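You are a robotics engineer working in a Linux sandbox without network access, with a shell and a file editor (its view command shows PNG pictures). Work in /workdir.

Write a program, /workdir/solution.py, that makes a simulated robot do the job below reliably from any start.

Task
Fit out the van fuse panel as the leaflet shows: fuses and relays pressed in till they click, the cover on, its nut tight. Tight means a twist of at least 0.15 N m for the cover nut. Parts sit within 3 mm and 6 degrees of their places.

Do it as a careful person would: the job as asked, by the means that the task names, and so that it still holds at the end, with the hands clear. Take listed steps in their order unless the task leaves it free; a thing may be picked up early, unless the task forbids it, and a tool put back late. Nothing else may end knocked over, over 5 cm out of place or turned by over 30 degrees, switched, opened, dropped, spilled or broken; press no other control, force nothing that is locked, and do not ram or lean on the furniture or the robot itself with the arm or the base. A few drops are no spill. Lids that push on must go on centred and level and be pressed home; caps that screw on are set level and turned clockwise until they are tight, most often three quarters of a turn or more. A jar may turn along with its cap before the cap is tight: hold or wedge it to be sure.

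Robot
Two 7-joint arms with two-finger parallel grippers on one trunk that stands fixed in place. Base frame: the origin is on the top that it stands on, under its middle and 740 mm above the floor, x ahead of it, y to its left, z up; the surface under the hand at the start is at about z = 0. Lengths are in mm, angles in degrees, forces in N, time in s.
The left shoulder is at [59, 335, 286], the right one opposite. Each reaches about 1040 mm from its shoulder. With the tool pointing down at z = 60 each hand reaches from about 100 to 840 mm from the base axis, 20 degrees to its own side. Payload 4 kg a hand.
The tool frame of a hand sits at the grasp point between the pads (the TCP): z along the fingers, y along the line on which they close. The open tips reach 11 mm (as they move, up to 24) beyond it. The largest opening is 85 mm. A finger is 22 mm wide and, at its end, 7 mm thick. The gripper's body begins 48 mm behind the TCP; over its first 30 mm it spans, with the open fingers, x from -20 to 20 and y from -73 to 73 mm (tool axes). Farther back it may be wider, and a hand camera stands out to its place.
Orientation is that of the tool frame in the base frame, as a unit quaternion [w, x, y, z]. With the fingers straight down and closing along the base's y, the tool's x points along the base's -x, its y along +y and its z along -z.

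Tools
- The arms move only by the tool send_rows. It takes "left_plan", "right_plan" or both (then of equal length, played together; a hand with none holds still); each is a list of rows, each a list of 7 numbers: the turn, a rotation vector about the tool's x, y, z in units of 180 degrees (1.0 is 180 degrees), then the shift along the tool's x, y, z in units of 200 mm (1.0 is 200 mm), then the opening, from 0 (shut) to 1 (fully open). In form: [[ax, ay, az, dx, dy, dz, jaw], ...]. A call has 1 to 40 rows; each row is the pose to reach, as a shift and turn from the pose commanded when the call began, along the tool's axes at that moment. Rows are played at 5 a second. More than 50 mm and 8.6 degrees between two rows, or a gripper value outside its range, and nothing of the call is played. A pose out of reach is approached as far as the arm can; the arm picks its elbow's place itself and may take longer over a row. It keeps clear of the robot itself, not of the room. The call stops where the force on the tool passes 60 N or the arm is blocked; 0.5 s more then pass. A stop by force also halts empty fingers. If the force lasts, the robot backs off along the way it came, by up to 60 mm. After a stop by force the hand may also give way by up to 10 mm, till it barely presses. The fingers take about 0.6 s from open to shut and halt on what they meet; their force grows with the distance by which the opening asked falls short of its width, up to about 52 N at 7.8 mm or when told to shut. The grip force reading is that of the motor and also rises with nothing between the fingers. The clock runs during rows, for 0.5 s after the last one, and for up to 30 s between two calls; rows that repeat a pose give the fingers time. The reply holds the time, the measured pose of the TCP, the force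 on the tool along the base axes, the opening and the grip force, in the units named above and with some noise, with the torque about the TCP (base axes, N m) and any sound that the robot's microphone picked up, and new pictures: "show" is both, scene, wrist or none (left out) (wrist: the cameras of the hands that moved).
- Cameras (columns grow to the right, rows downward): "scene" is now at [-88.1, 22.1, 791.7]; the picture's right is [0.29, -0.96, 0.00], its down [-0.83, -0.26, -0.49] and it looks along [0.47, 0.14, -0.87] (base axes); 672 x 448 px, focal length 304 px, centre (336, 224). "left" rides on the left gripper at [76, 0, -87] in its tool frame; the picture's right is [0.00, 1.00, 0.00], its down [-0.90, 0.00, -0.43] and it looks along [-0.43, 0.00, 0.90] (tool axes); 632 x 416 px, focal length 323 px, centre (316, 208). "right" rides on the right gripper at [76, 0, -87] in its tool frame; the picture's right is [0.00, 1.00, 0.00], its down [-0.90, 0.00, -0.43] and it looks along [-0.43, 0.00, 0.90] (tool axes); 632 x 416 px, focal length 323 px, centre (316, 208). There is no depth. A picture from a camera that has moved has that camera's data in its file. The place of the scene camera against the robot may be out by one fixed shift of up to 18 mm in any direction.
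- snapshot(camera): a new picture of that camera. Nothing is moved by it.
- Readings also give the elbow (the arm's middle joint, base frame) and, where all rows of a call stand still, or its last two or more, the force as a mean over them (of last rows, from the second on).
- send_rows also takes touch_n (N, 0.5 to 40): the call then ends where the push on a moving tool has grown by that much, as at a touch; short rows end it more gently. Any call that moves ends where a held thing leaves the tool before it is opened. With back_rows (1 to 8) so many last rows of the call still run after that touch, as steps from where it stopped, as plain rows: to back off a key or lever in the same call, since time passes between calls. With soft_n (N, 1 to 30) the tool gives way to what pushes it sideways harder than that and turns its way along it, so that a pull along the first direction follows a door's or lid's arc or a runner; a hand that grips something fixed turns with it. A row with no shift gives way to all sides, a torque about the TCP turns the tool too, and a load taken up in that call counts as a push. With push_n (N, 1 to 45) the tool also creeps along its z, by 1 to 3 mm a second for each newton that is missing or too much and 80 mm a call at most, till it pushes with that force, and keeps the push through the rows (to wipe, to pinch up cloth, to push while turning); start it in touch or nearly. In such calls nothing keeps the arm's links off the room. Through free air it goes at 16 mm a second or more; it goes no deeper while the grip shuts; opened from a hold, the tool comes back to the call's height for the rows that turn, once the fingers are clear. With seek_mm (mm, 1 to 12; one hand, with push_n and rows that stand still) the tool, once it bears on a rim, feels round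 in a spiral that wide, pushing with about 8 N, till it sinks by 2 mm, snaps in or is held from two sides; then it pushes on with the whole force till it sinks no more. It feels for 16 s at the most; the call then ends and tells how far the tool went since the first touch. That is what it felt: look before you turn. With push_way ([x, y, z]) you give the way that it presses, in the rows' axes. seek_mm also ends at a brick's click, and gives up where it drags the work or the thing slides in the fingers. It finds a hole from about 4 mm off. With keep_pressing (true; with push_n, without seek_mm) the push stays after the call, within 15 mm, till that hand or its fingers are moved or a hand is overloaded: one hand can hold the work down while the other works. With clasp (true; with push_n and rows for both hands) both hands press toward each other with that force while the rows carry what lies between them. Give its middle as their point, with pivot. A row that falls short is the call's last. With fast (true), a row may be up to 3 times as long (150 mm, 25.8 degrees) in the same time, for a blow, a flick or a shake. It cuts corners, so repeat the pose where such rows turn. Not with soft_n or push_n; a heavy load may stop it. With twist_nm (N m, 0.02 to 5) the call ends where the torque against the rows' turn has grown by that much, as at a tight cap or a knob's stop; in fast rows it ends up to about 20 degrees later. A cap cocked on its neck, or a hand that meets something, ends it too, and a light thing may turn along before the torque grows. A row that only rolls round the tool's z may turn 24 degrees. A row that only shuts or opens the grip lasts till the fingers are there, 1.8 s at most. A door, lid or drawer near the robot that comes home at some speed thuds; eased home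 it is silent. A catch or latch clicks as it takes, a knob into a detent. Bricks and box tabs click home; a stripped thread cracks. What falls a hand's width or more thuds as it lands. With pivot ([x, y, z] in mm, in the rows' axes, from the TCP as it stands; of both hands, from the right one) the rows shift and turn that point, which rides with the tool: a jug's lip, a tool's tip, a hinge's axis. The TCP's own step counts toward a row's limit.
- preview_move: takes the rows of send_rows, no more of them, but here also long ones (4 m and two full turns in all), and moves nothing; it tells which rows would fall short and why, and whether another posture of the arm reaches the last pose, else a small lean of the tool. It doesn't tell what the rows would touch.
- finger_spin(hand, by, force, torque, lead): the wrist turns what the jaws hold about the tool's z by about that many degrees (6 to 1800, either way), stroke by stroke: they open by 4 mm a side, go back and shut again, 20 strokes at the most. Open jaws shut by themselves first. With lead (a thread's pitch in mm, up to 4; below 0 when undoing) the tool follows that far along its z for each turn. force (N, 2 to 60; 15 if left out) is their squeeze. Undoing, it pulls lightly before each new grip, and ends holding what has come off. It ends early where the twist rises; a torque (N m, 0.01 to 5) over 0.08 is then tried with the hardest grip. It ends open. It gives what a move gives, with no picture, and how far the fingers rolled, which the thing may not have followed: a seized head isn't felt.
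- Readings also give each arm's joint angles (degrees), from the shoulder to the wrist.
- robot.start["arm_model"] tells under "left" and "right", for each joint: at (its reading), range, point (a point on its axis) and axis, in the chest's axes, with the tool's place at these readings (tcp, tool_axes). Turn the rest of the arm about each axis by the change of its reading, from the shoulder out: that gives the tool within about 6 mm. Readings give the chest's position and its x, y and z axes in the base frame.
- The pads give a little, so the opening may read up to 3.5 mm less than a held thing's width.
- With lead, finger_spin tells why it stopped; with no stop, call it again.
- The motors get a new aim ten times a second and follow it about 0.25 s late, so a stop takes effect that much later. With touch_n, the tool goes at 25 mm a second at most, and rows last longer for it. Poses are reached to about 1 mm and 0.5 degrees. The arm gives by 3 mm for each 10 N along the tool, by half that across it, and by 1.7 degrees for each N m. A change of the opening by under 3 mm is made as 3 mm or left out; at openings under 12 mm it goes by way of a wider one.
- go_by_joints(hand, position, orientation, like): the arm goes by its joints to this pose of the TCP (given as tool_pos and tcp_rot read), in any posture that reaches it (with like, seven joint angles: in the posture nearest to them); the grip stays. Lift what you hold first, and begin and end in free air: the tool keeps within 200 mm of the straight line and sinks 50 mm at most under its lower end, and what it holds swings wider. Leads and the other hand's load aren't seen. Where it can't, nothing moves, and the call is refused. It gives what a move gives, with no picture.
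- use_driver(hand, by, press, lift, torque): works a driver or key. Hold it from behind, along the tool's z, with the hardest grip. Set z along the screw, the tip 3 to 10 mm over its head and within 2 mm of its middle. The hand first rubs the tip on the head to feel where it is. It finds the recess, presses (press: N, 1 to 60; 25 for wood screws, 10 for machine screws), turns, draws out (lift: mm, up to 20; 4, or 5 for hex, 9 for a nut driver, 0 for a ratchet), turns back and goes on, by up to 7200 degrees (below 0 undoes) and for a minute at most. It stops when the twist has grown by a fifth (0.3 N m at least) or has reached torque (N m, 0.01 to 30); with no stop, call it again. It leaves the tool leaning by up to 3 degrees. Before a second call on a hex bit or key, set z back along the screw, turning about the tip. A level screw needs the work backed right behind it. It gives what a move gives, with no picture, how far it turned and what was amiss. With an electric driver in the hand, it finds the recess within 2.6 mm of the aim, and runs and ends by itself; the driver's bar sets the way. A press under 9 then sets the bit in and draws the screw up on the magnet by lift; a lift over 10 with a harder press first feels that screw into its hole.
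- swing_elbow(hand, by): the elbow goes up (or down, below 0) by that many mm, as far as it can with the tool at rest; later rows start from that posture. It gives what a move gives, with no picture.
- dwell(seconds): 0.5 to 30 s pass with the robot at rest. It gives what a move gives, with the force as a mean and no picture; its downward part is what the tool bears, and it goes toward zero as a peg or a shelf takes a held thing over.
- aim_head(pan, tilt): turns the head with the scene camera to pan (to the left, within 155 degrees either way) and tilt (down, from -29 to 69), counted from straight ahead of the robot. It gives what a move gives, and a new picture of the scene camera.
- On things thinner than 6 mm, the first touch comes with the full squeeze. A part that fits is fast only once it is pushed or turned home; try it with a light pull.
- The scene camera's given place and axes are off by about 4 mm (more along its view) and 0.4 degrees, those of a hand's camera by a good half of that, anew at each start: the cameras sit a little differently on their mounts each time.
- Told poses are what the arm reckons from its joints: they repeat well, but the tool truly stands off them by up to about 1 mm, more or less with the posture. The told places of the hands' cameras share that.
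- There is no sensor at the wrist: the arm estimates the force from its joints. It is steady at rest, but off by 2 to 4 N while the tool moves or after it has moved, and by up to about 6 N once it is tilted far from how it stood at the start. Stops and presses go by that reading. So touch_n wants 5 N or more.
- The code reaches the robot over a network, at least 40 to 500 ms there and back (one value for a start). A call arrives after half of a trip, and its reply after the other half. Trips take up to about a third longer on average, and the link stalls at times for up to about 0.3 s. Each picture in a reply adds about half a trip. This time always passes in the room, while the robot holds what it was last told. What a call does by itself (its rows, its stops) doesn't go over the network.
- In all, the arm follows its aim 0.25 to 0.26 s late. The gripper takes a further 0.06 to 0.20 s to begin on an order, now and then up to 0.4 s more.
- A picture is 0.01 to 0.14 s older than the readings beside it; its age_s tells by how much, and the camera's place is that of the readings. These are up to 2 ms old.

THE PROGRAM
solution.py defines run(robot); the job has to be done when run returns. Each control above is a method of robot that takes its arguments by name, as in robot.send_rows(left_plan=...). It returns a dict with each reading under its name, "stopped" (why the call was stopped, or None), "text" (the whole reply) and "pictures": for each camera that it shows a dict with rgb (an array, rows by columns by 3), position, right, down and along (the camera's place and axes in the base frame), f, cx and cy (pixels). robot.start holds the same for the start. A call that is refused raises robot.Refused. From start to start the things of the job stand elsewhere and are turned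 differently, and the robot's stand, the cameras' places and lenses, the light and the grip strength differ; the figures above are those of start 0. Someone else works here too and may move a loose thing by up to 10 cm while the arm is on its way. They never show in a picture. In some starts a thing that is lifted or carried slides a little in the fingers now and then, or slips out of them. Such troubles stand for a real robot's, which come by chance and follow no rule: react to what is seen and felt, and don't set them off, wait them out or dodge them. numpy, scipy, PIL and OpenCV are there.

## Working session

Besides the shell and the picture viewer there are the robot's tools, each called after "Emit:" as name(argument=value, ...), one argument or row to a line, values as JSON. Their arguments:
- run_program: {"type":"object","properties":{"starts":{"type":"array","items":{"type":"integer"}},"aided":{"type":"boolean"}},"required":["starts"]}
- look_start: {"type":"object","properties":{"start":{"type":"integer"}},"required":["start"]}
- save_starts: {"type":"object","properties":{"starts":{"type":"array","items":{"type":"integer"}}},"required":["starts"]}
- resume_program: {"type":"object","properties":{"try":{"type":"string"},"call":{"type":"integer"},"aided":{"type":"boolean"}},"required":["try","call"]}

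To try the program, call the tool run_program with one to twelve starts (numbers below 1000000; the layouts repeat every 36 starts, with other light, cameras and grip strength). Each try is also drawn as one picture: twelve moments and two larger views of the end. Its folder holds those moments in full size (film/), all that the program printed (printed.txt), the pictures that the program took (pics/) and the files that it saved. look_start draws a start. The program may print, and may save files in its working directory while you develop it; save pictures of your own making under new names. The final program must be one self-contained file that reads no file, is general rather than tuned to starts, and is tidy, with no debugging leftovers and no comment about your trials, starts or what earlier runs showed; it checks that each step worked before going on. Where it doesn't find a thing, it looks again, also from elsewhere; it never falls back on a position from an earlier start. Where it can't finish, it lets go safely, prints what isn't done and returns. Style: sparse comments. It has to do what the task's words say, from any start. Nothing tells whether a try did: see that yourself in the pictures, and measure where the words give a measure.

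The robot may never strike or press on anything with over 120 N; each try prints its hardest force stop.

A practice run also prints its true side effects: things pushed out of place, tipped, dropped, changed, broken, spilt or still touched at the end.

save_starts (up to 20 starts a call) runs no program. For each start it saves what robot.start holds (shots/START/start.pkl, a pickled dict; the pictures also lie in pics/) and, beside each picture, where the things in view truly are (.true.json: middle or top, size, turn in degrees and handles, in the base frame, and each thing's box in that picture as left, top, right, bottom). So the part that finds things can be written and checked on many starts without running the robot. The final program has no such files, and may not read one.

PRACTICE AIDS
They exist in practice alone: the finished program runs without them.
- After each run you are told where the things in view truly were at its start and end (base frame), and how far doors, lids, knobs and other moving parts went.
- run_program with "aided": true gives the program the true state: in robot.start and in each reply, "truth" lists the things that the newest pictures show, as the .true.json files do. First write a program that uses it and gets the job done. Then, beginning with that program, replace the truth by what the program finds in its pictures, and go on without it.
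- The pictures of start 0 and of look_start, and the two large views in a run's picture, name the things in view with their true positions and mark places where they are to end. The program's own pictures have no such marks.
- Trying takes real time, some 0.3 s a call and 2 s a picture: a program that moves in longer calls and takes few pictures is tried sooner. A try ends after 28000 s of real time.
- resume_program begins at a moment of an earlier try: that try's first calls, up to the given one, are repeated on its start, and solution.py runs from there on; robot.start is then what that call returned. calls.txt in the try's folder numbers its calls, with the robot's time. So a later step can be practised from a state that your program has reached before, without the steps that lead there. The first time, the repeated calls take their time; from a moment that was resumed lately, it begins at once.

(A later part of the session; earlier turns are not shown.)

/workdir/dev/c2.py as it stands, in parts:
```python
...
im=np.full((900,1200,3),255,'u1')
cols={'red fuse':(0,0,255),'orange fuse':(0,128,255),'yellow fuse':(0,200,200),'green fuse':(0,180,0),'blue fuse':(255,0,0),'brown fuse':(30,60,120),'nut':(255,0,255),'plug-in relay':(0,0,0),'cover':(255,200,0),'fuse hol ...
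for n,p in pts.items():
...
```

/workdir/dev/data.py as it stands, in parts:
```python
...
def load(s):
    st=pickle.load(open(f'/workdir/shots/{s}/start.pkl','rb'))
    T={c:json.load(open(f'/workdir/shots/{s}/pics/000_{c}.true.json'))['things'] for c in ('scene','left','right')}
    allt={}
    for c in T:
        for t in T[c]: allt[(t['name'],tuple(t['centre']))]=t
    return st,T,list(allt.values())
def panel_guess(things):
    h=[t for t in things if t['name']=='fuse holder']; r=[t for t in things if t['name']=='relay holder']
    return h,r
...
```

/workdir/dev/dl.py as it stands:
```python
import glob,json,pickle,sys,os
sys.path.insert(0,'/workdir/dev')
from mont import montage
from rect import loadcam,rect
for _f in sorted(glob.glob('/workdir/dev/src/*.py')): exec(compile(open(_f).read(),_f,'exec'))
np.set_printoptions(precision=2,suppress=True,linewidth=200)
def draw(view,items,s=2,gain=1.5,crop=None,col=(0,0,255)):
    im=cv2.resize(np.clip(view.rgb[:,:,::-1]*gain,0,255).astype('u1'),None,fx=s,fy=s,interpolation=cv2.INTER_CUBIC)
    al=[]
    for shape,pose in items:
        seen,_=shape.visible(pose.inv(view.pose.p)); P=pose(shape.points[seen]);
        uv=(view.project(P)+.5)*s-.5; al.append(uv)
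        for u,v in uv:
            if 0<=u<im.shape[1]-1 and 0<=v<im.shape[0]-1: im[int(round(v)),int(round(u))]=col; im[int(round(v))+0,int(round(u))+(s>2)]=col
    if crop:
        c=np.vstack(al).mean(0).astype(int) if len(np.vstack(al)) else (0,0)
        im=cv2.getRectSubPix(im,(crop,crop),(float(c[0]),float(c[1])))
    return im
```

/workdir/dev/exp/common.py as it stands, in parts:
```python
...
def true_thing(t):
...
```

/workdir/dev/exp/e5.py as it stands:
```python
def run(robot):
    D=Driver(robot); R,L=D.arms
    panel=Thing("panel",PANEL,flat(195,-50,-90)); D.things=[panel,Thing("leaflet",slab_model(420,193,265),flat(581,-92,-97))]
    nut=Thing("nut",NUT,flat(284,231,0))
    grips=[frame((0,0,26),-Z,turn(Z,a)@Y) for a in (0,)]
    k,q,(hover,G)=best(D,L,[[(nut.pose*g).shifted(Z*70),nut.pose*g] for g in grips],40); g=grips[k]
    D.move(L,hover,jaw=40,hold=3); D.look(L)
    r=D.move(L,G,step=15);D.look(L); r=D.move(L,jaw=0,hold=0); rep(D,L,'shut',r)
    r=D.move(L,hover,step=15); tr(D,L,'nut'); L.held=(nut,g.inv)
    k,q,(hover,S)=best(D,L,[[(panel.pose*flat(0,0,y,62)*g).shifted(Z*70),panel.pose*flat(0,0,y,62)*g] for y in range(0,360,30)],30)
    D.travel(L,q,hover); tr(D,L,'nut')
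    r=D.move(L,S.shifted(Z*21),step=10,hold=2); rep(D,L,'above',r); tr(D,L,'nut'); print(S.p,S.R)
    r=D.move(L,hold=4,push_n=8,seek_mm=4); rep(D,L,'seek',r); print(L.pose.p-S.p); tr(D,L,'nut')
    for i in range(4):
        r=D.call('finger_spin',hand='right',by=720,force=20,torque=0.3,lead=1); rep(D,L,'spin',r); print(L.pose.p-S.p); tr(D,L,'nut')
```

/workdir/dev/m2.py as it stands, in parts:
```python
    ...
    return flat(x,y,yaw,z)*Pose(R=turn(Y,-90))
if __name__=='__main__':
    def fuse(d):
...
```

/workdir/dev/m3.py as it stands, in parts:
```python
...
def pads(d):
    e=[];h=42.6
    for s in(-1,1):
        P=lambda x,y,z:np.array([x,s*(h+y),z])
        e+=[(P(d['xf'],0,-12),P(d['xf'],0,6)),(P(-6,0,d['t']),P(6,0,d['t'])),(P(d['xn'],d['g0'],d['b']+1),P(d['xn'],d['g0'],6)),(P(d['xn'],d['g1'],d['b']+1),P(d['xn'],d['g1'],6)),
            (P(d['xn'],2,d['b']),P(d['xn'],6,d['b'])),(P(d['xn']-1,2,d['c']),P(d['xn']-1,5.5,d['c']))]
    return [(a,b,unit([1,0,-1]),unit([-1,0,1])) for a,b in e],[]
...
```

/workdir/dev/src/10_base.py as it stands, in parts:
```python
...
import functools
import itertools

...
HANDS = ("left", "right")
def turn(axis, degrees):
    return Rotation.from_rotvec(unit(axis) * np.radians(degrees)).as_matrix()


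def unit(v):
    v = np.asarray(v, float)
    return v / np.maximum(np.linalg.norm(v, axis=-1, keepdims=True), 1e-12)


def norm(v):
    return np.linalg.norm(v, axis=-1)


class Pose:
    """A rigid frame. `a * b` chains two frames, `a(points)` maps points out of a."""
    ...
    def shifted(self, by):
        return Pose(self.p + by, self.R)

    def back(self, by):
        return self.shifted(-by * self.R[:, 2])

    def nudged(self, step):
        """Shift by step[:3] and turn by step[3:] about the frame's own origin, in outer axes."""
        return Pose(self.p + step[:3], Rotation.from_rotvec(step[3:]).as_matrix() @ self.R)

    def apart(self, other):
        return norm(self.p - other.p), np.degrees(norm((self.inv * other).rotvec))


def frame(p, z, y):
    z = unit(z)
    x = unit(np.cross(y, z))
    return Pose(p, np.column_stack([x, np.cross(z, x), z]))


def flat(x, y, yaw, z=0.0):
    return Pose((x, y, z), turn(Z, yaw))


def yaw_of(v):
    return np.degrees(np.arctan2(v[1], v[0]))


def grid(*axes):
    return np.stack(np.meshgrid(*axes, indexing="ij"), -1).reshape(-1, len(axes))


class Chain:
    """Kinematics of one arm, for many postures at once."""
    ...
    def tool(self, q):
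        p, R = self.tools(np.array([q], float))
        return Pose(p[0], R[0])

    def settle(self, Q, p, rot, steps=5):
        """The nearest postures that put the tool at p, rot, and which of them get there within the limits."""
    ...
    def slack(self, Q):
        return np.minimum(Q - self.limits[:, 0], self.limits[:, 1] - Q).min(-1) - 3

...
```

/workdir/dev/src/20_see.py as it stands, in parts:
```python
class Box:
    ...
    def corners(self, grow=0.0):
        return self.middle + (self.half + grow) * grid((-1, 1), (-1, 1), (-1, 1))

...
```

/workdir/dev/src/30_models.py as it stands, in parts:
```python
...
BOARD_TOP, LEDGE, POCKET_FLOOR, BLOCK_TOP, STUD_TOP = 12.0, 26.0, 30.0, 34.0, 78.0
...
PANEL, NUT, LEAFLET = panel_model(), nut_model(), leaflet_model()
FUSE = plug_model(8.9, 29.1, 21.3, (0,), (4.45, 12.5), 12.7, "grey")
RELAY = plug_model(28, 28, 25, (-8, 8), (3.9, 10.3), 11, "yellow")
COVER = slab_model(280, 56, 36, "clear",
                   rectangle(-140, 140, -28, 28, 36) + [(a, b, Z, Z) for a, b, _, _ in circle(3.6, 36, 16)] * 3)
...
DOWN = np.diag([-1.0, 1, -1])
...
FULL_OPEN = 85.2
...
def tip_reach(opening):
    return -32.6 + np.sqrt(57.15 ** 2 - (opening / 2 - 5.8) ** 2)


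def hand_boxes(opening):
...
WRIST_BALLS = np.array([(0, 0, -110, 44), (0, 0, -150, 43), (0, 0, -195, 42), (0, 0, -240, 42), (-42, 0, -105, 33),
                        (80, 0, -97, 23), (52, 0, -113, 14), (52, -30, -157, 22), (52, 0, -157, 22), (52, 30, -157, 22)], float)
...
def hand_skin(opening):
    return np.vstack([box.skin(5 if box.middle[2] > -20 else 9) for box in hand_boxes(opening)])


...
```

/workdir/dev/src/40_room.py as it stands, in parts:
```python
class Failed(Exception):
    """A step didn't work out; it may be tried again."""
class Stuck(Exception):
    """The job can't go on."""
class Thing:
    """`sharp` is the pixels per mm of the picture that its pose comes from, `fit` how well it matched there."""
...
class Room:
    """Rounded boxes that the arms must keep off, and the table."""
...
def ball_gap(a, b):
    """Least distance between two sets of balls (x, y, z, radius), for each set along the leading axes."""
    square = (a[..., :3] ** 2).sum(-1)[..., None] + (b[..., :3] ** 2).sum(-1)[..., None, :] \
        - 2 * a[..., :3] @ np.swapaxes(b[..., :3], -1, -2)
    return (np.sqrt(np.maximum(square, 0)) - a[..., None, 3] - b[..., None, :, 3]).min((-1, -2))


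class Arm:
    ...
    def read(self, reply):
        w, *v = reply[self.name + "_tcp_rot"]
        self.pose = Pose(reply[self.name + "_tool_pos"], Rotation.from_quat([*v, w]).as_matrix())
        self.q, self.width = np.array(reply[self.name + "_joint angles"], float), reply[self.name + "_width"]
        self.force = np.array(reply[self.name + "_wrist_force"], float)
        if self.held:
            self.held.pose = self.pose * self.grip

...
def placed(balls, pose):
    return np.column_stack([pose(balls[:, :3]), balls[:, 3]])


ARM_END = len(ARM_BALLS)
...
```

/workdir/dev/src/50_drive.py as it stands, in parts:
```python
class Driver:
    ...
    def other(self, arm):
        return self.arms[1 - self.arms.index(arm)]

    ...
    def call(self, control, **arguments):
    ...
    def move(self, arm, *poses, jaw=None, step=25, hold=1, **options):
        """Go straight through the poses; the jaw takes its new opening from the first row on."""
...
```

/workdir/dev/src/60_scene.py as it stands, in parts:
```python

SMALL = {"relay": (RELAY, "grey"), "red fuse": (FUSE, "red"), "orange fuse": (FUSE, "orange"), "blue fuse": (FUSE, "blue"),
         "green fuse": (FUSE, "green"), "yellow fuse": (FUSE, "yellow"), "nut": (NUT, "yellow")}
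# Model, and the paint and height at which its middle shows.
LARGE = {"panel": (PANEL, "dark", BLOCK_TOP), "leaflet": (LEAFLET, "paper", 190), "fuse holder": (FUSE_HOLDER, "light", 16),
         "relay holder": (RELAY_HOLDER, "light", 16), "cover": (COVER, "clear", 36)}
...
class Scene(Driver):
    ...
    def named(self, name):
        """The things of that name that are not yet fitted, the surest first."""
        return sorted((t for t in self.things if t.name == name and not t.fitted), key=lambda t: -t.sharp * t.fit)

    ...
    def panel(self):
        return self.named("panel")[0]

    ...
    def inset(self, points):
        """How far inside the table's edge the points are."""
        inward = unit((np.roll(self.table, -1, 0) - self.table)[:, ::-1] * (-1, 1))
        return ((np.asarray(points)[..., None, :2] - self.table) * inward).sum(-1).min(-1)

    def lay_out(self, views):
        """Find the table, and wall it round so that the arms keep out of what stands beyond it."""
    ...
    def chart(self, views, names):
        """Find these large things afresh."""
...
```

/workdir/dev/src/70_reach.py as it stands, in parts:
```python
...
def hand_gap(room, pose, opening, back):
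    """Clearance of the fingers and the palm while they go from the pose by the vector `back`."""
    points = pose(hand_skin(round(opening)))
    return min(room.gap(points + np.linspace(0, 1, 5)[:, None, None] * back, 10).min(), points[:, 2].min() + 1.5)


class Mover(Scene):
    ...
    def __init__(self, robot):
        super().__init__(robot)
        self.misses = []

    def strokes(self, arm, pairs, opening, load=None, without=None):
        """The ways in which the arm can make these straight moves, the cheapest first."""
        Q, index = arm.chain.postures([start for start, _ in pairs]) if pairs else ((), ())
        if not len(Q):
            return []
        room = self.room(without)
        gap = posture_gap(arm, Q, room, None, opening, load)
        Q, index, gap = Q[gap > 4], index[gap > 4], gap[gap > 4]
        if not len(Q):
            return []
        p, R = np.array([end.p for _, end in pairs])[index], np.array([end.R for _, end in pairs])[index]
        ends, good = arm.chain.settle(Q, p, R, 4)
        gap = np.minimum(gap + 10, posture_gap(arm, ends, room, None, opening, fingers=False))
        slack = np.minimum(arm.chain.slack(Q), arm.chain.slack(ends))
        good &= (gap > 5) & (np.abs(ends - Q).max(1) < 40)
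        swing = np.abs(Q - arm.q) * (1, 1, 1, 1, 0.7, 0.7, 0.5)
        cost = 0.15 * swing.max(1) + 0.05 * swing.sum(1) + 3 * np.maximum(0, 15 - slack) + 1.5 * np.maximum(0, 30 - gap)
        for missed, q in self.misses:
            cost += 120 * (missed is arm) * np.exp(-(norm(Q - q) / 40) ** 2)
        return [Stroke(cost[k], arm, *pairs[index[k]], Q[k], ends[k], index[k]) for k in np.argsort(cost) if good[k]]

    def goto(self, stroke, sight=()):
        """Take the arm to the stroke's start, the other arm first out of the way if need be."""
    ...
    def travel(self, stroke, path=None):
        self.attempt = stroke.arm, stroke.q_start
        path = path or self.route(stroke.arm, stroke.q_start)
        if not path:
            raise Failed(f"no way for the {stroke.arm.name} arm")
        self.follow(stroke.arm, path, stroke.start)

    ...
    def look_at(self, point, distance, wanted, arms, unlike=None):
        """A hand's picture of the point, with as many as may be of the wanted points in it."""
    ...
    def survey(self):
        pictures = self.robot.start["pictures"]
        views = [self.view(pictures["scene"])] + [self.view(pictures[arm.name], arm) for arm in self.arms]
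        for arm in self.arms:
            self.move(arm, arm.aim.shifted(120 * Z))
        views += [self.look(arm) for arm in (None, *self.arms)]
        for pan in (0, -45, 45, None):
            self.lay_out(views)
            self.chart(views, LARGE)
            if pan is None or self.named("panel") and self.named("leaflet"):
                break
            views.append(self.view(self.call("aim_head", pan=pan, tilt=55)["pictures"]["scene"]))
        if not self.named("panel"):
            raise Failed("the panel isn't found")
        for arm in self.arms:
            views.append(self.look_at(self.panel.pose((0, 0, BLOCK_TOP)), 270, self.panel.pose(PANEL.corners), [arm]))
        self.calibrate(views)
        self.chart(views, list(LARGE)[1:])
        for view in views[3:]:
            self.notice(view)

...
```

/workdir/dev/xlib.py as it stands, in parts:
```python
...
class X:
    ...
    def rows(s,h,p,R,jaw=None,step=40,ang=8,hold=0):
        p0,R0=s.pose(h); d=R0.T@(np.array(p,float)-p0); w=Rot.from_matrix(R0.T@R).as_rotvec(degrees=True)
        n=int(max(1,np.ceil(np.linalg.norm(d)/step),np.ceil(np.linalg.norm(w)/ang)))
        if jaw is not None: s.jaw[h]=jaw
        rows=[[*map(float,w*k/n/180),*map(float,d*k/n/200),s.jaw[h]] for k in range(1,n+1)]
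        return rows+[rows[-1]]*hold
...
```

```bash
cd /workdir/dev; cat > src/80_job.py <<'EOF'


# The leaflet's steps: what goes where along the panel.
STEPS = [("yellow fuse", -72), ("green fuse", -48), ("yellow fuse", -24), ("orange fuse", 24), ("red fuse", 48),
         ("blue fuse", 72), ("relay", -112), ("relay", 112), ("cover", 0), ("nut", 0)]
# Height when seated, how far above that it stops if it misses its hole, the push, and the play that frees it.
Fit = collections.namedtuple("Fit", "height rim push play")
FITS = {FUSE: Fit(POCKET_FLOOR + 10.65, 12.7, 40, 4.3), RELAY: Fit(POCKET_FLOOR + 12.5, 11, 44, 6),
        COVER: Fit(LEDGE, 18, 7, 14), NUT: Fit(STUD_TOP - 3, 10, 6, 9)}
NUT_TWIST, NUT_LEAD = 0.3, 1.0


def span(model, grip):
    return np.ptp(grip(model.corners)[:, 1])


def seats(model, x):
    """The places of a part in the panel's frame that count as the same."""
    return [flat(x, 0, yaw, FITS[model].height) * Pose(R=turn(X, flip))
            for yaw in range(0, 360, 30 if model is NUT else 180) for flip in ((0, 180) if model is NUT else (0,))]


def grasps(thing):
    """Tool poses that take a resting thing, each with a cost and the width between the pads."""
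    model, pose = thing.model, thing.pose
    heights = pose(model.corners)[:, 2]
    axes = {COVER: [Y], NUT: [turn(Z, yaw) @ X for yaw in range(0, 180, 30)] + [Z]}.get(model, [X, Y, Z])
    shifts = {COVER: (20, 40), NUT: (6,)}.get(model, (5, 10, 14))
    for axis in axes:
        closing, extent = pose.R @ axis, model.corners @ axis
        if abs(closing[2]) > 0.45:
            continue
        middle = pose(model.body.middle + axis * (extent.max() + extent.min()) / 2)
        level = unit(np.cross(closing, Z))
        down = np.cross(closing, level)
        lows = sorted({max(heights.min() + 1, heights.max() - depth) for depth in (18, 10)})
        length = np.ptp(pose(model.body.corners()) @ level)
        for tilt, shift, low in itertools.product(range(-45, 46, 15), (0, *shifts, *np.negative(shifts)), lows):
            a = np.radians(tilt)
            way = np.cos(a) * down + np.sin(a) * level
            tip = middle + (shift + 11 * np.sign(a) * (np.cos(a) - np.cos(2 * a))) * level
            tip += down * (low + 11 * abs(np.sin(a)) + 7 * abs(closing[2]) - middle[2]) / down[2]
            cost = 0.7 * abs(tilt) + 45 * abs(shift) / shifts[-1] + 4 * (low - lows[0])
            if abs(shift) < length / 2 + 4:
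                for side in (closing, -closing):
                    yield cost, frame(tip, way, side).back(tip_reach(np.ptp(extent))), np.ptp(extent)


def head_grips(model):
    """Grips from the head's side, by which a fuse or relay can be pushed home."""
    overlap = 9 if model is FUSE else 11
    return [frame(Z * (model.body.half[2] - overlap + tip_reach(2 * abs(model.body.half @ side))), -Z, side).inv
            for side in (X, -X, Y, -Y)]


def hands_apart(model, given, taken):
    """Whether a second hand can take this grip while the first holds the thing by that."""
    blocks = [(Pose(box.middle), box.half, 0) for box in hand_boxes(span(model, given))]
    first = Room(blocks + [(Pose(ball[:3]), np.zeros(3), ball[3]) for ball in WRIST_BALLS])
    second = given * taken.inv
    skin = second(hand_skin(round(span(model, taken) + 12)))
    balls = placed(WRIST_BALLS, second)
    return first.gap(np.vstack([skin, skin - 25 * second.R[:, 2]]), 10).min() > 1.5 \
        and (first.gap(balls[:, :3]) - balls[:, 3]).min() > 8


class Fitter(Mover):
    """Does the job. `slot` is the place along the panel that is being fitted."""

    def __init__(self, robot):
        super().__init__(robot)
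        self.slot, self.hint = None, None

    def seatings(self, arm, thing, grip):
        """The strokes that put the thing, held by this grip, into its seat; each has the seat for its index."""
        model, room = thing.model, self.room(thing)
        opening, lift = span(model, grip) + FITS[model].play, (100 if model is COVER else 80) * Z
        ends = [(seat, self.panel.pose * seat * grip.inv) for seat in seats(model, self.slot)]
        ends = [(seat, end) for seat, end in ends if end.R[2, 2] < -0.8 and hand_gap(room, end, opening, lift) > -1]
        found = self.strokes(arm, [(end.shifted(lift), end) for _, end in ends], opening, placed(model.balls, grip), thing)
        return [stroke._replace(index=ends[stroke.index][0]) for stroke in found]

    def taker_grips(self, taker, thing):
        return [grip for grip in head_grips(thing.model) if self.seatings(taker, thing, grip)] \
            if thing.model in (FUSE, RELAY) else []

    def plan_pick(self, thing):
        """The best stroke for picking the thing up, with the opening for its index."""
        room, best = self.room(thing), None
        ready = {arm: self.taker_grips(self.other(arm), thing) for arm in self.arms}
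        candidates = list(grasps(thing))
        for least, most in ((0, 25), (25, 50), (50, 999)):
            if best and best.cost < least + 110:
                break
            clear = []
            for cost, end, width in candidates:
                for play in (14, 6) if least <= cost < most else ():
                    gap = hand_gap(room, end, min(width + play, FULL_OPEN), -80 * end.R[:, 2])
                    if gap > 1.5:
                        clear.append((cost + 4 * (14 - play) + 4 * max(0, 2.4 - gap), end, width + play))
                        break
            for arm in self.arms:
                found = self.strokes(arm, [(end.back(80), end) for _, end, _ in clear], max(arm.width, 44), None, thing)
                cheapest = {stroke.index: stroke for stroke in reversed(found)}.values()
                for stroke in sorted(cheapest, key=lambda s: s.cost + clear[s.index][0]):
                    cost, grip = stroke.cost + clear[stroke.index][0], stroke.end.inv * thing.pose
                    if best and cost >= best.cost:
                        break
                    if not self.seatings(arm, thing, grip):
                        cost += 30 if any(hands_apart(thing.model, grip, taken) for taken in ready[arm]) else 260
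                    if not best or cost < best.cost:
                        best = stroke._replace(cost=cost, index=clear[stroke.index][2])
        return best

    def pick(self, name):
        looked = None
        for _ in range(6):
            self.find(name, self.hint)
            plans = [(self.plan_pick(thing), thing) for thing in self.named(name)[:2]]
            plan, thing = min(plans, key=lambda p: p[0].cost + 200 * max(0, 0.4 - p[1].sharp * p[1].fit) if p[0] else 1e9)
            self.hint = thing.pose.p
            if plan is None:
                self.notice(self.look_at(thing.pose.p, 200, [thing.pose.p], self.arms))
            elif looked and looked.arm is plan.arm and np.less(looked.start.apart(plan.start), (35, 32)).all() \
                    and np.abs(plan.q_start - plan.arm.q).max() < 45:
                return self.grasp(plan, thing)
            else:
                self.goto(plan)
                self.notice(self.look(plan.arm))
                looked = plan
        raise Failed(f"there is no way to take the {name}")

    def grasp(self, plan, thing):
        arm, grip = plan.arm, plan.end.inv * thing.pose
        width = span(thing.model, grip)
        self.move(arm, plan.start, plan.end.back(45), jaw=plan.index, step=12, hold=0)
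        self.move(arm, plan.end, step=5, touch_n=10)
        if arm.pose.apart(plan.end)[0] < 3:
            self.move(arm, jaw=width - 3 if thing.model is COVER else 0, hold=3)
            arm.held, arm.grip = thing, arm.pose.inv * thing.pose
            arm.grip.p[1] = grip.p[1]
            if self.holds(arm):
                self.move(arm, arm.aim.shifted(10 * Z), plan.start, step=10)
                return
            arm.held = None
            self.move(arm, jaw=plan.index, hold=3)
        self.move(arm, plan.start, step=12)
        raise Failed(f"the {thing.name} wasn't where the fingers went")

    def holds(self, arm):
        width = span(arm.held.model, arm.grip)
        return max(arm.jaw + 1.5, width - 5) < arm.width < width + 3

    def keep(self, arm):
        if not self.holds(arm):
            raise Failed(f"the {arm.held.name} has slipped")

    def plan_meeting(self, giver, grips):
        """The giver's stroke to where the other hand can take the thing by one of these grips."""
        taker, thing = self.other(giver), giver.held
        side = np.sign(giver.chain.points[0, 1])
        upright = frame((0, 0, 0), Z, np.cross(Z, giver.grip.R[2] + 0.01 * X)).R.T
        for z in (150, 260, 380):
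            turns = [turn(Z, yaw - 90 * side) @ turn(Y, lean) @ upright for yaw, lean in grid((-60, -30, 0, 30, 60), (30, 55, 85))]
            places = [Pose((x, y, z), R) for x, y in grid((240, 340, 440), (-110, 0, 110)) for R in turns]
            gives = self.strokes(giver, [(end.back(60), end) for end in (place * giver.grip.inv for place in places)],
                                 giver.width + 14, giver.load())
            gives = list({stroke.index: stroke for stroke in reversed(gives)}.values())[::-1][:45]
            best = None
            for grip in grips:
                ends = [places[give.index] * grip.inv for give in gives]
                for take in self.strokes(taker, [(end.back(60), end) for end in ends], span(thing.model, grip) + 12):
                    cost = take.cost + gives[take.index].cost
                    if (not best or cost < best[0]) and self.arms_apart(gives[take.index], take):
                        best = cost, gives[take.index]
            if best:
                return best[1]
        raise Failed("the hands can't meet")

    @staticmethod
    def arms_apart(one, other):
        a, b = (s.arm.balls([s.q_start, s.q_end]).transpose(1, 0, 2) for s in (one, other))
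        return min(ball_gap(p[:ARM_END].reshape(-1, 4), q.reshape(-1, 4)) for p, q in ((a, b), (b, a))) > 25

    def hand_over(self, giver, grips):
        taker, thing = self.other(giver), giver.held
        give = self.plan_meeting(giver, grips)
        self.goto(give._replace(start=give.end, q_start=give.q_end))
        self.keep(giver)
        self.gauge(self.look(giver))
        grips = [grip for grip in grips if hands_apart(thing.model, giver.grip, grip)]
        opening = max([span(thing.model, grip) + 12 for grip in grips], default=0)
        takes = self.strokes(taker, [(end.back(60), end) for end in (thing.pose * grip.inv for grip in grips)], opening)
        take = next((take for take in takes if self.arms_apart(give, take)), None)
        if not take:
            raise Failed(f"the {thing.name} lies awry in the hand")
        grip = grips[take.index]
        width = span(thing.model, grip)
        self.travel(take)
        self.move(taker, take.end.back(25), jaw=width + 12, step=10, hold=3)
        self.move(taker, take.end, step=5, touch_n=10)
        if taker.pose.apart(take.end)[0] < 3 and self.holds(giver):
            self.move(taker, jaw=0, hold=3)
            if abs(taker.width - width) < 3:
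                giver.held, taker.held, taker.grip = None, thing, grip
                self.move(giver, jaw=giver.width + 14, hold=3)
                self.move(giver, give.start, step=12)
                return
            self.move(taker, jaw=width + 12, hold=3)
        self.move(taker, take.start, step=12)
        raise Failed(f"the {taker.name} hand didn't get the {thing.name}")

    def insert(self, stroke, seek):
        arm, thing = stroke.arm, stroke.arm.held
        fit, plug = FITS[thing.model], thing.model in (FUSE, RELAY)
        self.goto(stroke)
        self.keep(arm)
        view = self.look(arm)
        self.gauge(view)
        seat = self.panel_in(view) * stroke.index
        home, opening = seat * arm.grip.inv, arm.width + fit.play
        if hand_gap(self.room(), home, opening, 60 * Z) < -1.5 or home.apart(stroke.end)[1] > 20:
            raise Failed(f"the {thing.name} lies awry in the hand")
        self.move(arm, home.shifted(stroke.start.p - stroke.end.p), home.shifted((fit.rim + 9) * Z), step=12)
        self.keep(arm)
        heard = self.move(arm, home, step=2, touch_n=7)["text"]
        push = dict(push_n=fit.push, push_way=(-Z @ arm.aim.R).tolist())
        for _ in range(3):
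            height = arm.pose.p[2] - home.p[2]
            if height > fit.rim - 3:
                heard += self.move(arm, hold=4, seek_mm=seek, **push)["text"]
                if arm.pose.p[2] - home.p[2] > fit.rim - 3:
                    break
            elif plug:
                heard += self.move(arm, hold=9, **push)["text"]
            elif height > 2.5:
                rocked = [arm.aim.nudged(np.r_[0, 0, 0, 0, 0, np.radians(a)]) for a in (0, 0.7, 1.4, 0.7, 0, -0.7, -1.4, -0.7, 0)]
                self.move(arm, *rocked, hold=3, **push)
            if re.search("heard:.*(snap|click)", heard) if plug else arm.pose.p[2] - home.p[2] < 2.5:
                self.move(arm, arm.pose.shifted(-1.2 * Z * plug), step=5)
                self.move(arm, jaw=opening, hold=3)
                arm.held, thing.pose, thing.fitted = None, seat, True
                self.move(arm, arm.aim.shifted(20 * Z), stroke.start, step=10)
                return
        self.move(arm, arm.pose.shifted(25 * Z), stroke.start, step=8)
        raise Failed(f"the {thing.name} didn't go home")

    def put_down(self, arm):
        """Lay the held thing on a free spot, if possible one that both hands reach."""
        thing, grip, room = arm.held, arm.grip, self.room()
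        model, opening = thing.model, min(arm.width + 14, FULL_OPEN)
        flips = [np.eye(3), turn(Z, 180)] + [turn(X, 180)] * (model is NUT)
        R = min((model.rests[0][0] @ flip @ grip.R.T for flip in flips), key=lambda R: R[2, 2])
        R = turn(np.cross(R[:, 2], -Z) + 1e-9, max(0, np.degrees(np.arccos(np.clip(-R[2, 2], -1, 1))) - 45)) @ R
        lowest = (np.vstack([grip(model.corners), hand_skin(round(arm.width))]) @ R[2]).min()
        reach = cdist(self.cells, [a.foot[0].p * (1, 1, 0) for a in self.arms])
        costs = (np.maximum(340 - reach, 0) + np.maximum(reach - 600, 0)).sum(1) + 0.1 * norm(self.cells - thing.pose.p)
        costs += 4 * np.maximum(85 - room.gap(self.cells + 8 * Z), 0) + 4 * np.maximum(90 - self.inset(self.cells), 0)
        costs += 100 * np.maximum(0.6 - self.seen, 0) + 300 * (norm(self.cells - self.hint) < 60)
        for _ in range(25):
            spot = self.cells[costs.argmin()]
            costs[norm(self.cells - spot) < 50] = np.inf
            ends = []
            for yaw in range(0, 360, 30 if model is not COVER else 15):
                turned = turn(Z, yaw) @ R
                end = Pose(spot - (turned @ grip.p) * (1, 1, 0) + (1.5 - lowest) * Z, turned)
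                balls = placed(model.balls, end * grip)
                if (room.gap(balls[:, :3]) - balls[:, 3]).min() > 4 and self.inset(balls).min() > 45 \
                        and hand_gap(room, end, opening + 10, -80 * turned[:, 2]) > 2.5:
                    ends.append(end)
            found = self.strokes(arm, [(end.back(80), end) for end in ends], opening, arm.load())
            if found:
                break
        else:
            raise Failed(f"there is no room to put the {thing.name} down")
        stroke = found[0]
        self.goto(stroke)
        self.notice(self.look(arm))
        balls = placed(model.balls, stroke.end * grip)
        if (self.room().gap(balls[:, :3]) - balls[:, 3]).min() < 0 or hand_gap(self.room(), stroke.end, opening, 0 * Z) < 1:
            raise Failed("the spot isn't free")
        self.move(arm, stroke.end.back(25), step=12, hold=0)
        self.move(arm, stroke.end, step=3, touch_n=8)
        self.move(arm, jaw=opening, hold=3)
        arm.held, thing.sharp, self.hint = None, 0.3, thing.pose.p
        self.move(arm, stroke.start, step=12)

    def lose(self, arm):
        """Forget a thing that has left the hand; it has to be looked for."""
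        self.hint = arm.held.pose.p * (1, 1, 0)
        self.things.remove(arm.held)
        arm.held, self.seen[:] = None, 0
        self.notice(self.look(arm))
        self.notice(self.look())

    def fit(self, name, slot):
        self.slot, self.hint, self.misses, troubles = slot, self.panel.pose.p, [], 0
        for _ in range(30):
            arm = next((arm for arm in self.arms if arm.held), None)
            try:
                if arm is None:
                    self.pick(name)
                elif arm.width < arm.jaw + 1.5:
                    self.lose(arm)
                elif troubles > 2 or not self.holds(arm):
                    self.put_down(arm)
                elif strokes := self.seatings(arm, arm.held, arm.grip):
                    return self.insert(strokes[0], 4 + 1.5 * troubles)
                elif grips := [grip for grip in self.taker_grips(self.other(arm), arm.held)
                               if hands_apart(arm.held.model, arm.grip, grip)]:
                    self.hand_over(arm, grips)
                else:
                    self.put_down(arm)
                troubles = 0
            except Failed as trouble:
                print(f"{trouble}; trying again")
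                troubles += 1
                self.misses.append(self.attempt)
        raise Stuck(f"the {name} couldn't be fitted")

    def tighten(self):
        nut = next(thing for thing in self.things if thing.name == "nut" and thing.fitted)
        ends = [Pose(nut.pose.p + (tip_reach(24.4) - 3) * Z, turn(Z, yaw) @ DOWN) for yaw in range(0, 360, 30)]
        found = [s for arm in self.arms for s in self.strokes(arm, [(end.back(70), end) for end in ends], 40, None, nut)]
        if not found:
            raise Failed("no hand reaches the nut")
        stroke = min(found, key=lambda s: s.cost + 0.5 * abs(s.q_end[6]))
        arm = stroke.arm
        self.goto(stroke, [(*stroke.end((0, 0, -120)), 125)])
        stud = self.panel_in(self.look(arm)).p
        end = Pose((*stud[:2], stroke.end.p[2]), stroke.end.R)
        self.move(arm, end.back(25), jaw=38, step=12, hold=2)
        self.move(arm, end, step=4, touch_n=10)
        tight = False
        while not tight and arm.pose.p[2] - tip_reach(24.4) > LEDGE + 37.5:
            reply = self.call("finger_spin", hand=arm.name, by=720, force=20, torque=NUT_TWIST, lead=NUT_LEAD)
            tight = "twist" in (reply["stopped"] or "")
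            if reply["stopped"] and not tight:
                break
        arm.aim = arm.pose
        self.move(arm, jaw=40, hold=3)
        self.move(arm, arm.aim.shifted(70 * Z), step=12)
        if not tight:
            raise Failed("the nut isn't tight")

    def retire(self):
        """Let go of whatever is held and take the hands clear."""
        for arm in self.arms:
            try:
                if arm.held:
                    self.put_down(arm)
                self.park(arm, np.array([(*self.panel.pose.p, 200)]))
            except Failed as trouble:
                print(trouble)


def run(robot):
    fitter = Fitter(robot)
    left = [f"{name} at {slot} mm" if slot else name for name, slot in STEPS] + ["tightening the nut"]
    try:
        fitter.survey()
        for step in STEPS:
            fitter.fit(*step)
            left.pop(0)
        fitter.tighten()
        left.pop(0)
    except (Failed, Stuck) as trouble:
        print(trouble)
    if fitter.named("panel"):
        fitter.retire()
    print("Not done: " + ", ".join(left) if left else "The panel is fitted out.")
EOF
sed -i 's/^import itertools/import itertools\nimport re/' src/10_base.py
sed -i 's/        self.misses = \[\]$/        self.attempt, self.misses = (None, np.zeros(7)), []/; s/cost += 120 \* (missed/cost += 50 * (missed/' src/70_reach.py
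cat > mock.py <<'EOF'
from data import *
import time,traceback
class MockRobot:
    class Refused(Exception): pass
    def __init__(self,s):
        self.start,_,A=load(s); self.truth=[true_thing(t) for t in A if t['name']!='brown fuse']
        self.ch={h:Chain(self.start,h) for h in HANDS}
        self.q={h:np.array(self.start[h+'_joint angles'],float) for h in HANDS}
        self.pose={h:self.ch[h].tool(self.q[h]) for h in HANDS}
        self.w={h:85.2 for h in HANDS}; self.t=0; self.n=0; self.pics=0; self.F=None; self.log=[]; self.worst=99; self.spins=0
    def reply(self,text='',stopped=None):
        r={'text':text,'stopped':stopped,'clock':self.t}; self.n+=1
        for h in HANDS:
            x,y,z,w=Rotation.from_matrix(self.pose[h].R).as_quat()
            r.update({h+'_tool_pos':self.pose[h].p,h+'_tcp_rot':[w,x,y,z],h+'_joint angles':self.q[h].copy(),h+'_width':self.w[h],h+'_wrist_force':[0,0,0]})
        return r
    def send_rows(self,left_plan=None,right_plan=None,**o):
        h='left' if left_plan else 'right'; rows=left_plan or right_plan; P=self.pose[h]
        assert len(rows)<=40,len(rows)
        for r in rows:
            T=P*Pose(np.array(r[3:6])*200,Rotation.from_rotvec(np.array(r[:3])*np.pi).as_matrix())
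            Q,ok=self.ch[h].settle([self.q[h]],T.p,T.R)
            if not ok[0]:
                if self.ch[h].slack(Q)[0]<-3 or self.ch[h].tool(Q[0]).apart(T)[0]>2: self.log.append(f'SHORT {h} slack {self.ch[h].slack(Q)[0]:.0f}'); break
            self.q[h]=Q[0]; self.pose[h]=T
        self.t+=len(rows)*0.2+0.5
        jaw=rows[-1][6]*85.2; arm=self.F.arms[HANDS.index(h)]
        near=[t for t in self.F.things if t.model in FITS and norm(t.pose(t.model.body.middle)-self.pose[h]((0,0,20)))<(60 if t.model is COVER else 24) and not (t.fitted and t.model is not NUT)]
        self.w[h]=jaw
        if arm.held: self.w[h]=max(jaw,span(arm.held.model,arm.grip))
        elif near: 
            t=min(near,key=lambda t:norm(t.pose.p-self.pose[h]((0,0,20)))); self.w[h]=max(jaw,span(t.model,self.pose[h].inv*t.pose))
        return self.reply('heard: snap' if 'push_n' in o else '')
    def go_by_joints(self,hand,position,orientation,like):
        w,*v=orientation; T=Pose(position,Rotation.from_quat([*v,w]).as_matrix())
        self.t+=1+np.abs(like-self.q[hand]).max()/50
        self.q[hand]=np.array(like); self.pose[hand]=T
        return self.reply()
    def finger_spin(self,hand,**k):
        self.spins+=1; return self.reply(stopped='twist' if self.spins>2 else None)
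class Mock(Fitter):
    def look(self,arm=None):
        self.robot.pics+=1
        class V: pass
        v=V(); v.arm=arm; return v
    def notice(self,view): pass
    def gauge(self,view): pass
    def panel_in(self,view): return self.panel.pose
    def survey(self):
        V=[self.view(self.robot.start['pictures'][c],a) for c,a in zip(('scene','left','right'),[None]+self.arms)]
        self.lay_out(V); self.chart(V,LARGE); self.seen[:]=1
        T=self.robot.truth; names={t.name for t in T}
        P=self.panel; yaw=round(yaw_of(P.pose.R[:,0])/45)*45; P.pose=flat(*P.pose.p[:2],yaw)
        for t in T:
            if t.name in('fuse holder','relay holder'): P.pose=t.pose*Pose(R=np.eye(3)) ; P.pose=flat(*t.pose.p[:2],yaw)*Pose((350 if 'fuse' in t.name else -260,35,0))
        self.things=[P]+T
        if 'leaflet' not in names: self.chart(V,['leaflet'])
        for n,x in (('fuse holder',-350),('relay holder',260)):
            if n not in names: self.things.append(Thing(n,LARGE[n][0],P.pose*Pose((x,-35,0)),9,1))
        for arm in self.arms: self.move(arm,arm.aim.shifted(120*Z))
        for arm in self.arms: self.look_at(self.panel.pose((0, 0, BLOCK_TOP)), 270, self.panel.pose(PANEL.corners), [arm])
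    def find(self,name,near):
        if not self.named(name): raise Stuck('hidden')
    def grasp(self,plan,thing):
        self.robot.log.append(f'{plan.arm.name[0].upper()}{plan.cost:.0f}/t{np.degrees(np.arccos(-plan.end.R[2,2].clip(-1,1))):.0f}/w{plan.index-span(thing.model,plan.end.inv*thing.pose):.0f}'); super().grasp(plan,thing)
    def put_down(self,arm): self.robot.log.append('PUT'); super().put_down(arm)
    def park(self,arm,avoid): self.robot.log.append('p'); super().park(arm,avoid)
    def plan_meeting(self,g,grips):
        s=super().plan_meeting(g,grips); self.robot.log.append(f'm{(s.end*g.grip).p[2]:.0f}'); return s
    def insert(self,stroke,seek): self.robot.log.append(f'i{stroke.arm.name[0].upper()}{stroke.cost:.0f}'); super().insert(stroke,seek)
def print(*a):
    if R: R.log.append('<'+' '.join(map(str,a))+'>')
import builtins,data,dl
dl.print=print
R=None
if __name__=='__main__':
  for s in eval(sys.argv[1]):
    R=MockRobot(s); F=Mock(R); R.F=F; t0=time.time()
    try:
        F.survey()
        for step in STEPS:
            R.log.append('| '+step[0][:3])
            try: F.fit(*step)
            except Stuck as e:
                R.log.append(f'STUCK({e})')
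                for a in F.arms:
                    if a.held: F.things.remove(a.held); a.held=None
        F.tighten(); F.retire()
    except Exception as e: R.log.append('EXC '+traceback.format_exc()[-700:])
    builtins.print(s,f'cpu {time.time()-t0:.0f}s sim {R.t:.0f}s calls {R.n} pics {R.pics}',' '.join(R.log)[:1500],flush=True)
EOF
export OMP_NUM_THREADS=1 OPENBLAS_NUM_THREADS=1; time python3 mock.py 0,3
```

```text
0 cpu 26s sim 416s calls 228 pics 31 p | yel L30/t0/w14 m150 iR24 p | gre L30/t0/w14 m150 p iR23 p | yel R41/t15/w14 m150 iL40 | ora L30/t0/w14 m150 p iR17 p | red L30/t0/w14 m150 p iR22 p | blu L30/t0/w14 m150 iR13 p | rel R30/t0/w14 m150 iL15 | rel R30/t0/w14 m150 iL65 | cov L0/t0/w14 iL43 | nut L0/t0/w14 iL34 p p p
3 cpu 15s sim 333s calls 180 pics 25 p | yel p L51/t30/w14 m150 iR21 p | gre R30/t0/w14 m150 iL13 p | yel STUCK(hidden) | ora L30/t0/w14 m150 iR32 | red p R30/t0/w14 m150 iL17 p | blu L30/t0/w14 m150 iR50 p | rel p L34/t0/w14 m150 iR16 p | rel STUCK(hidden) | cov p L0/t0/w14 iL11 | nut p R0/t0/w14 iR12 p p
real	0m43.306s
user	0m38.459s
sys	0m3.346s
```

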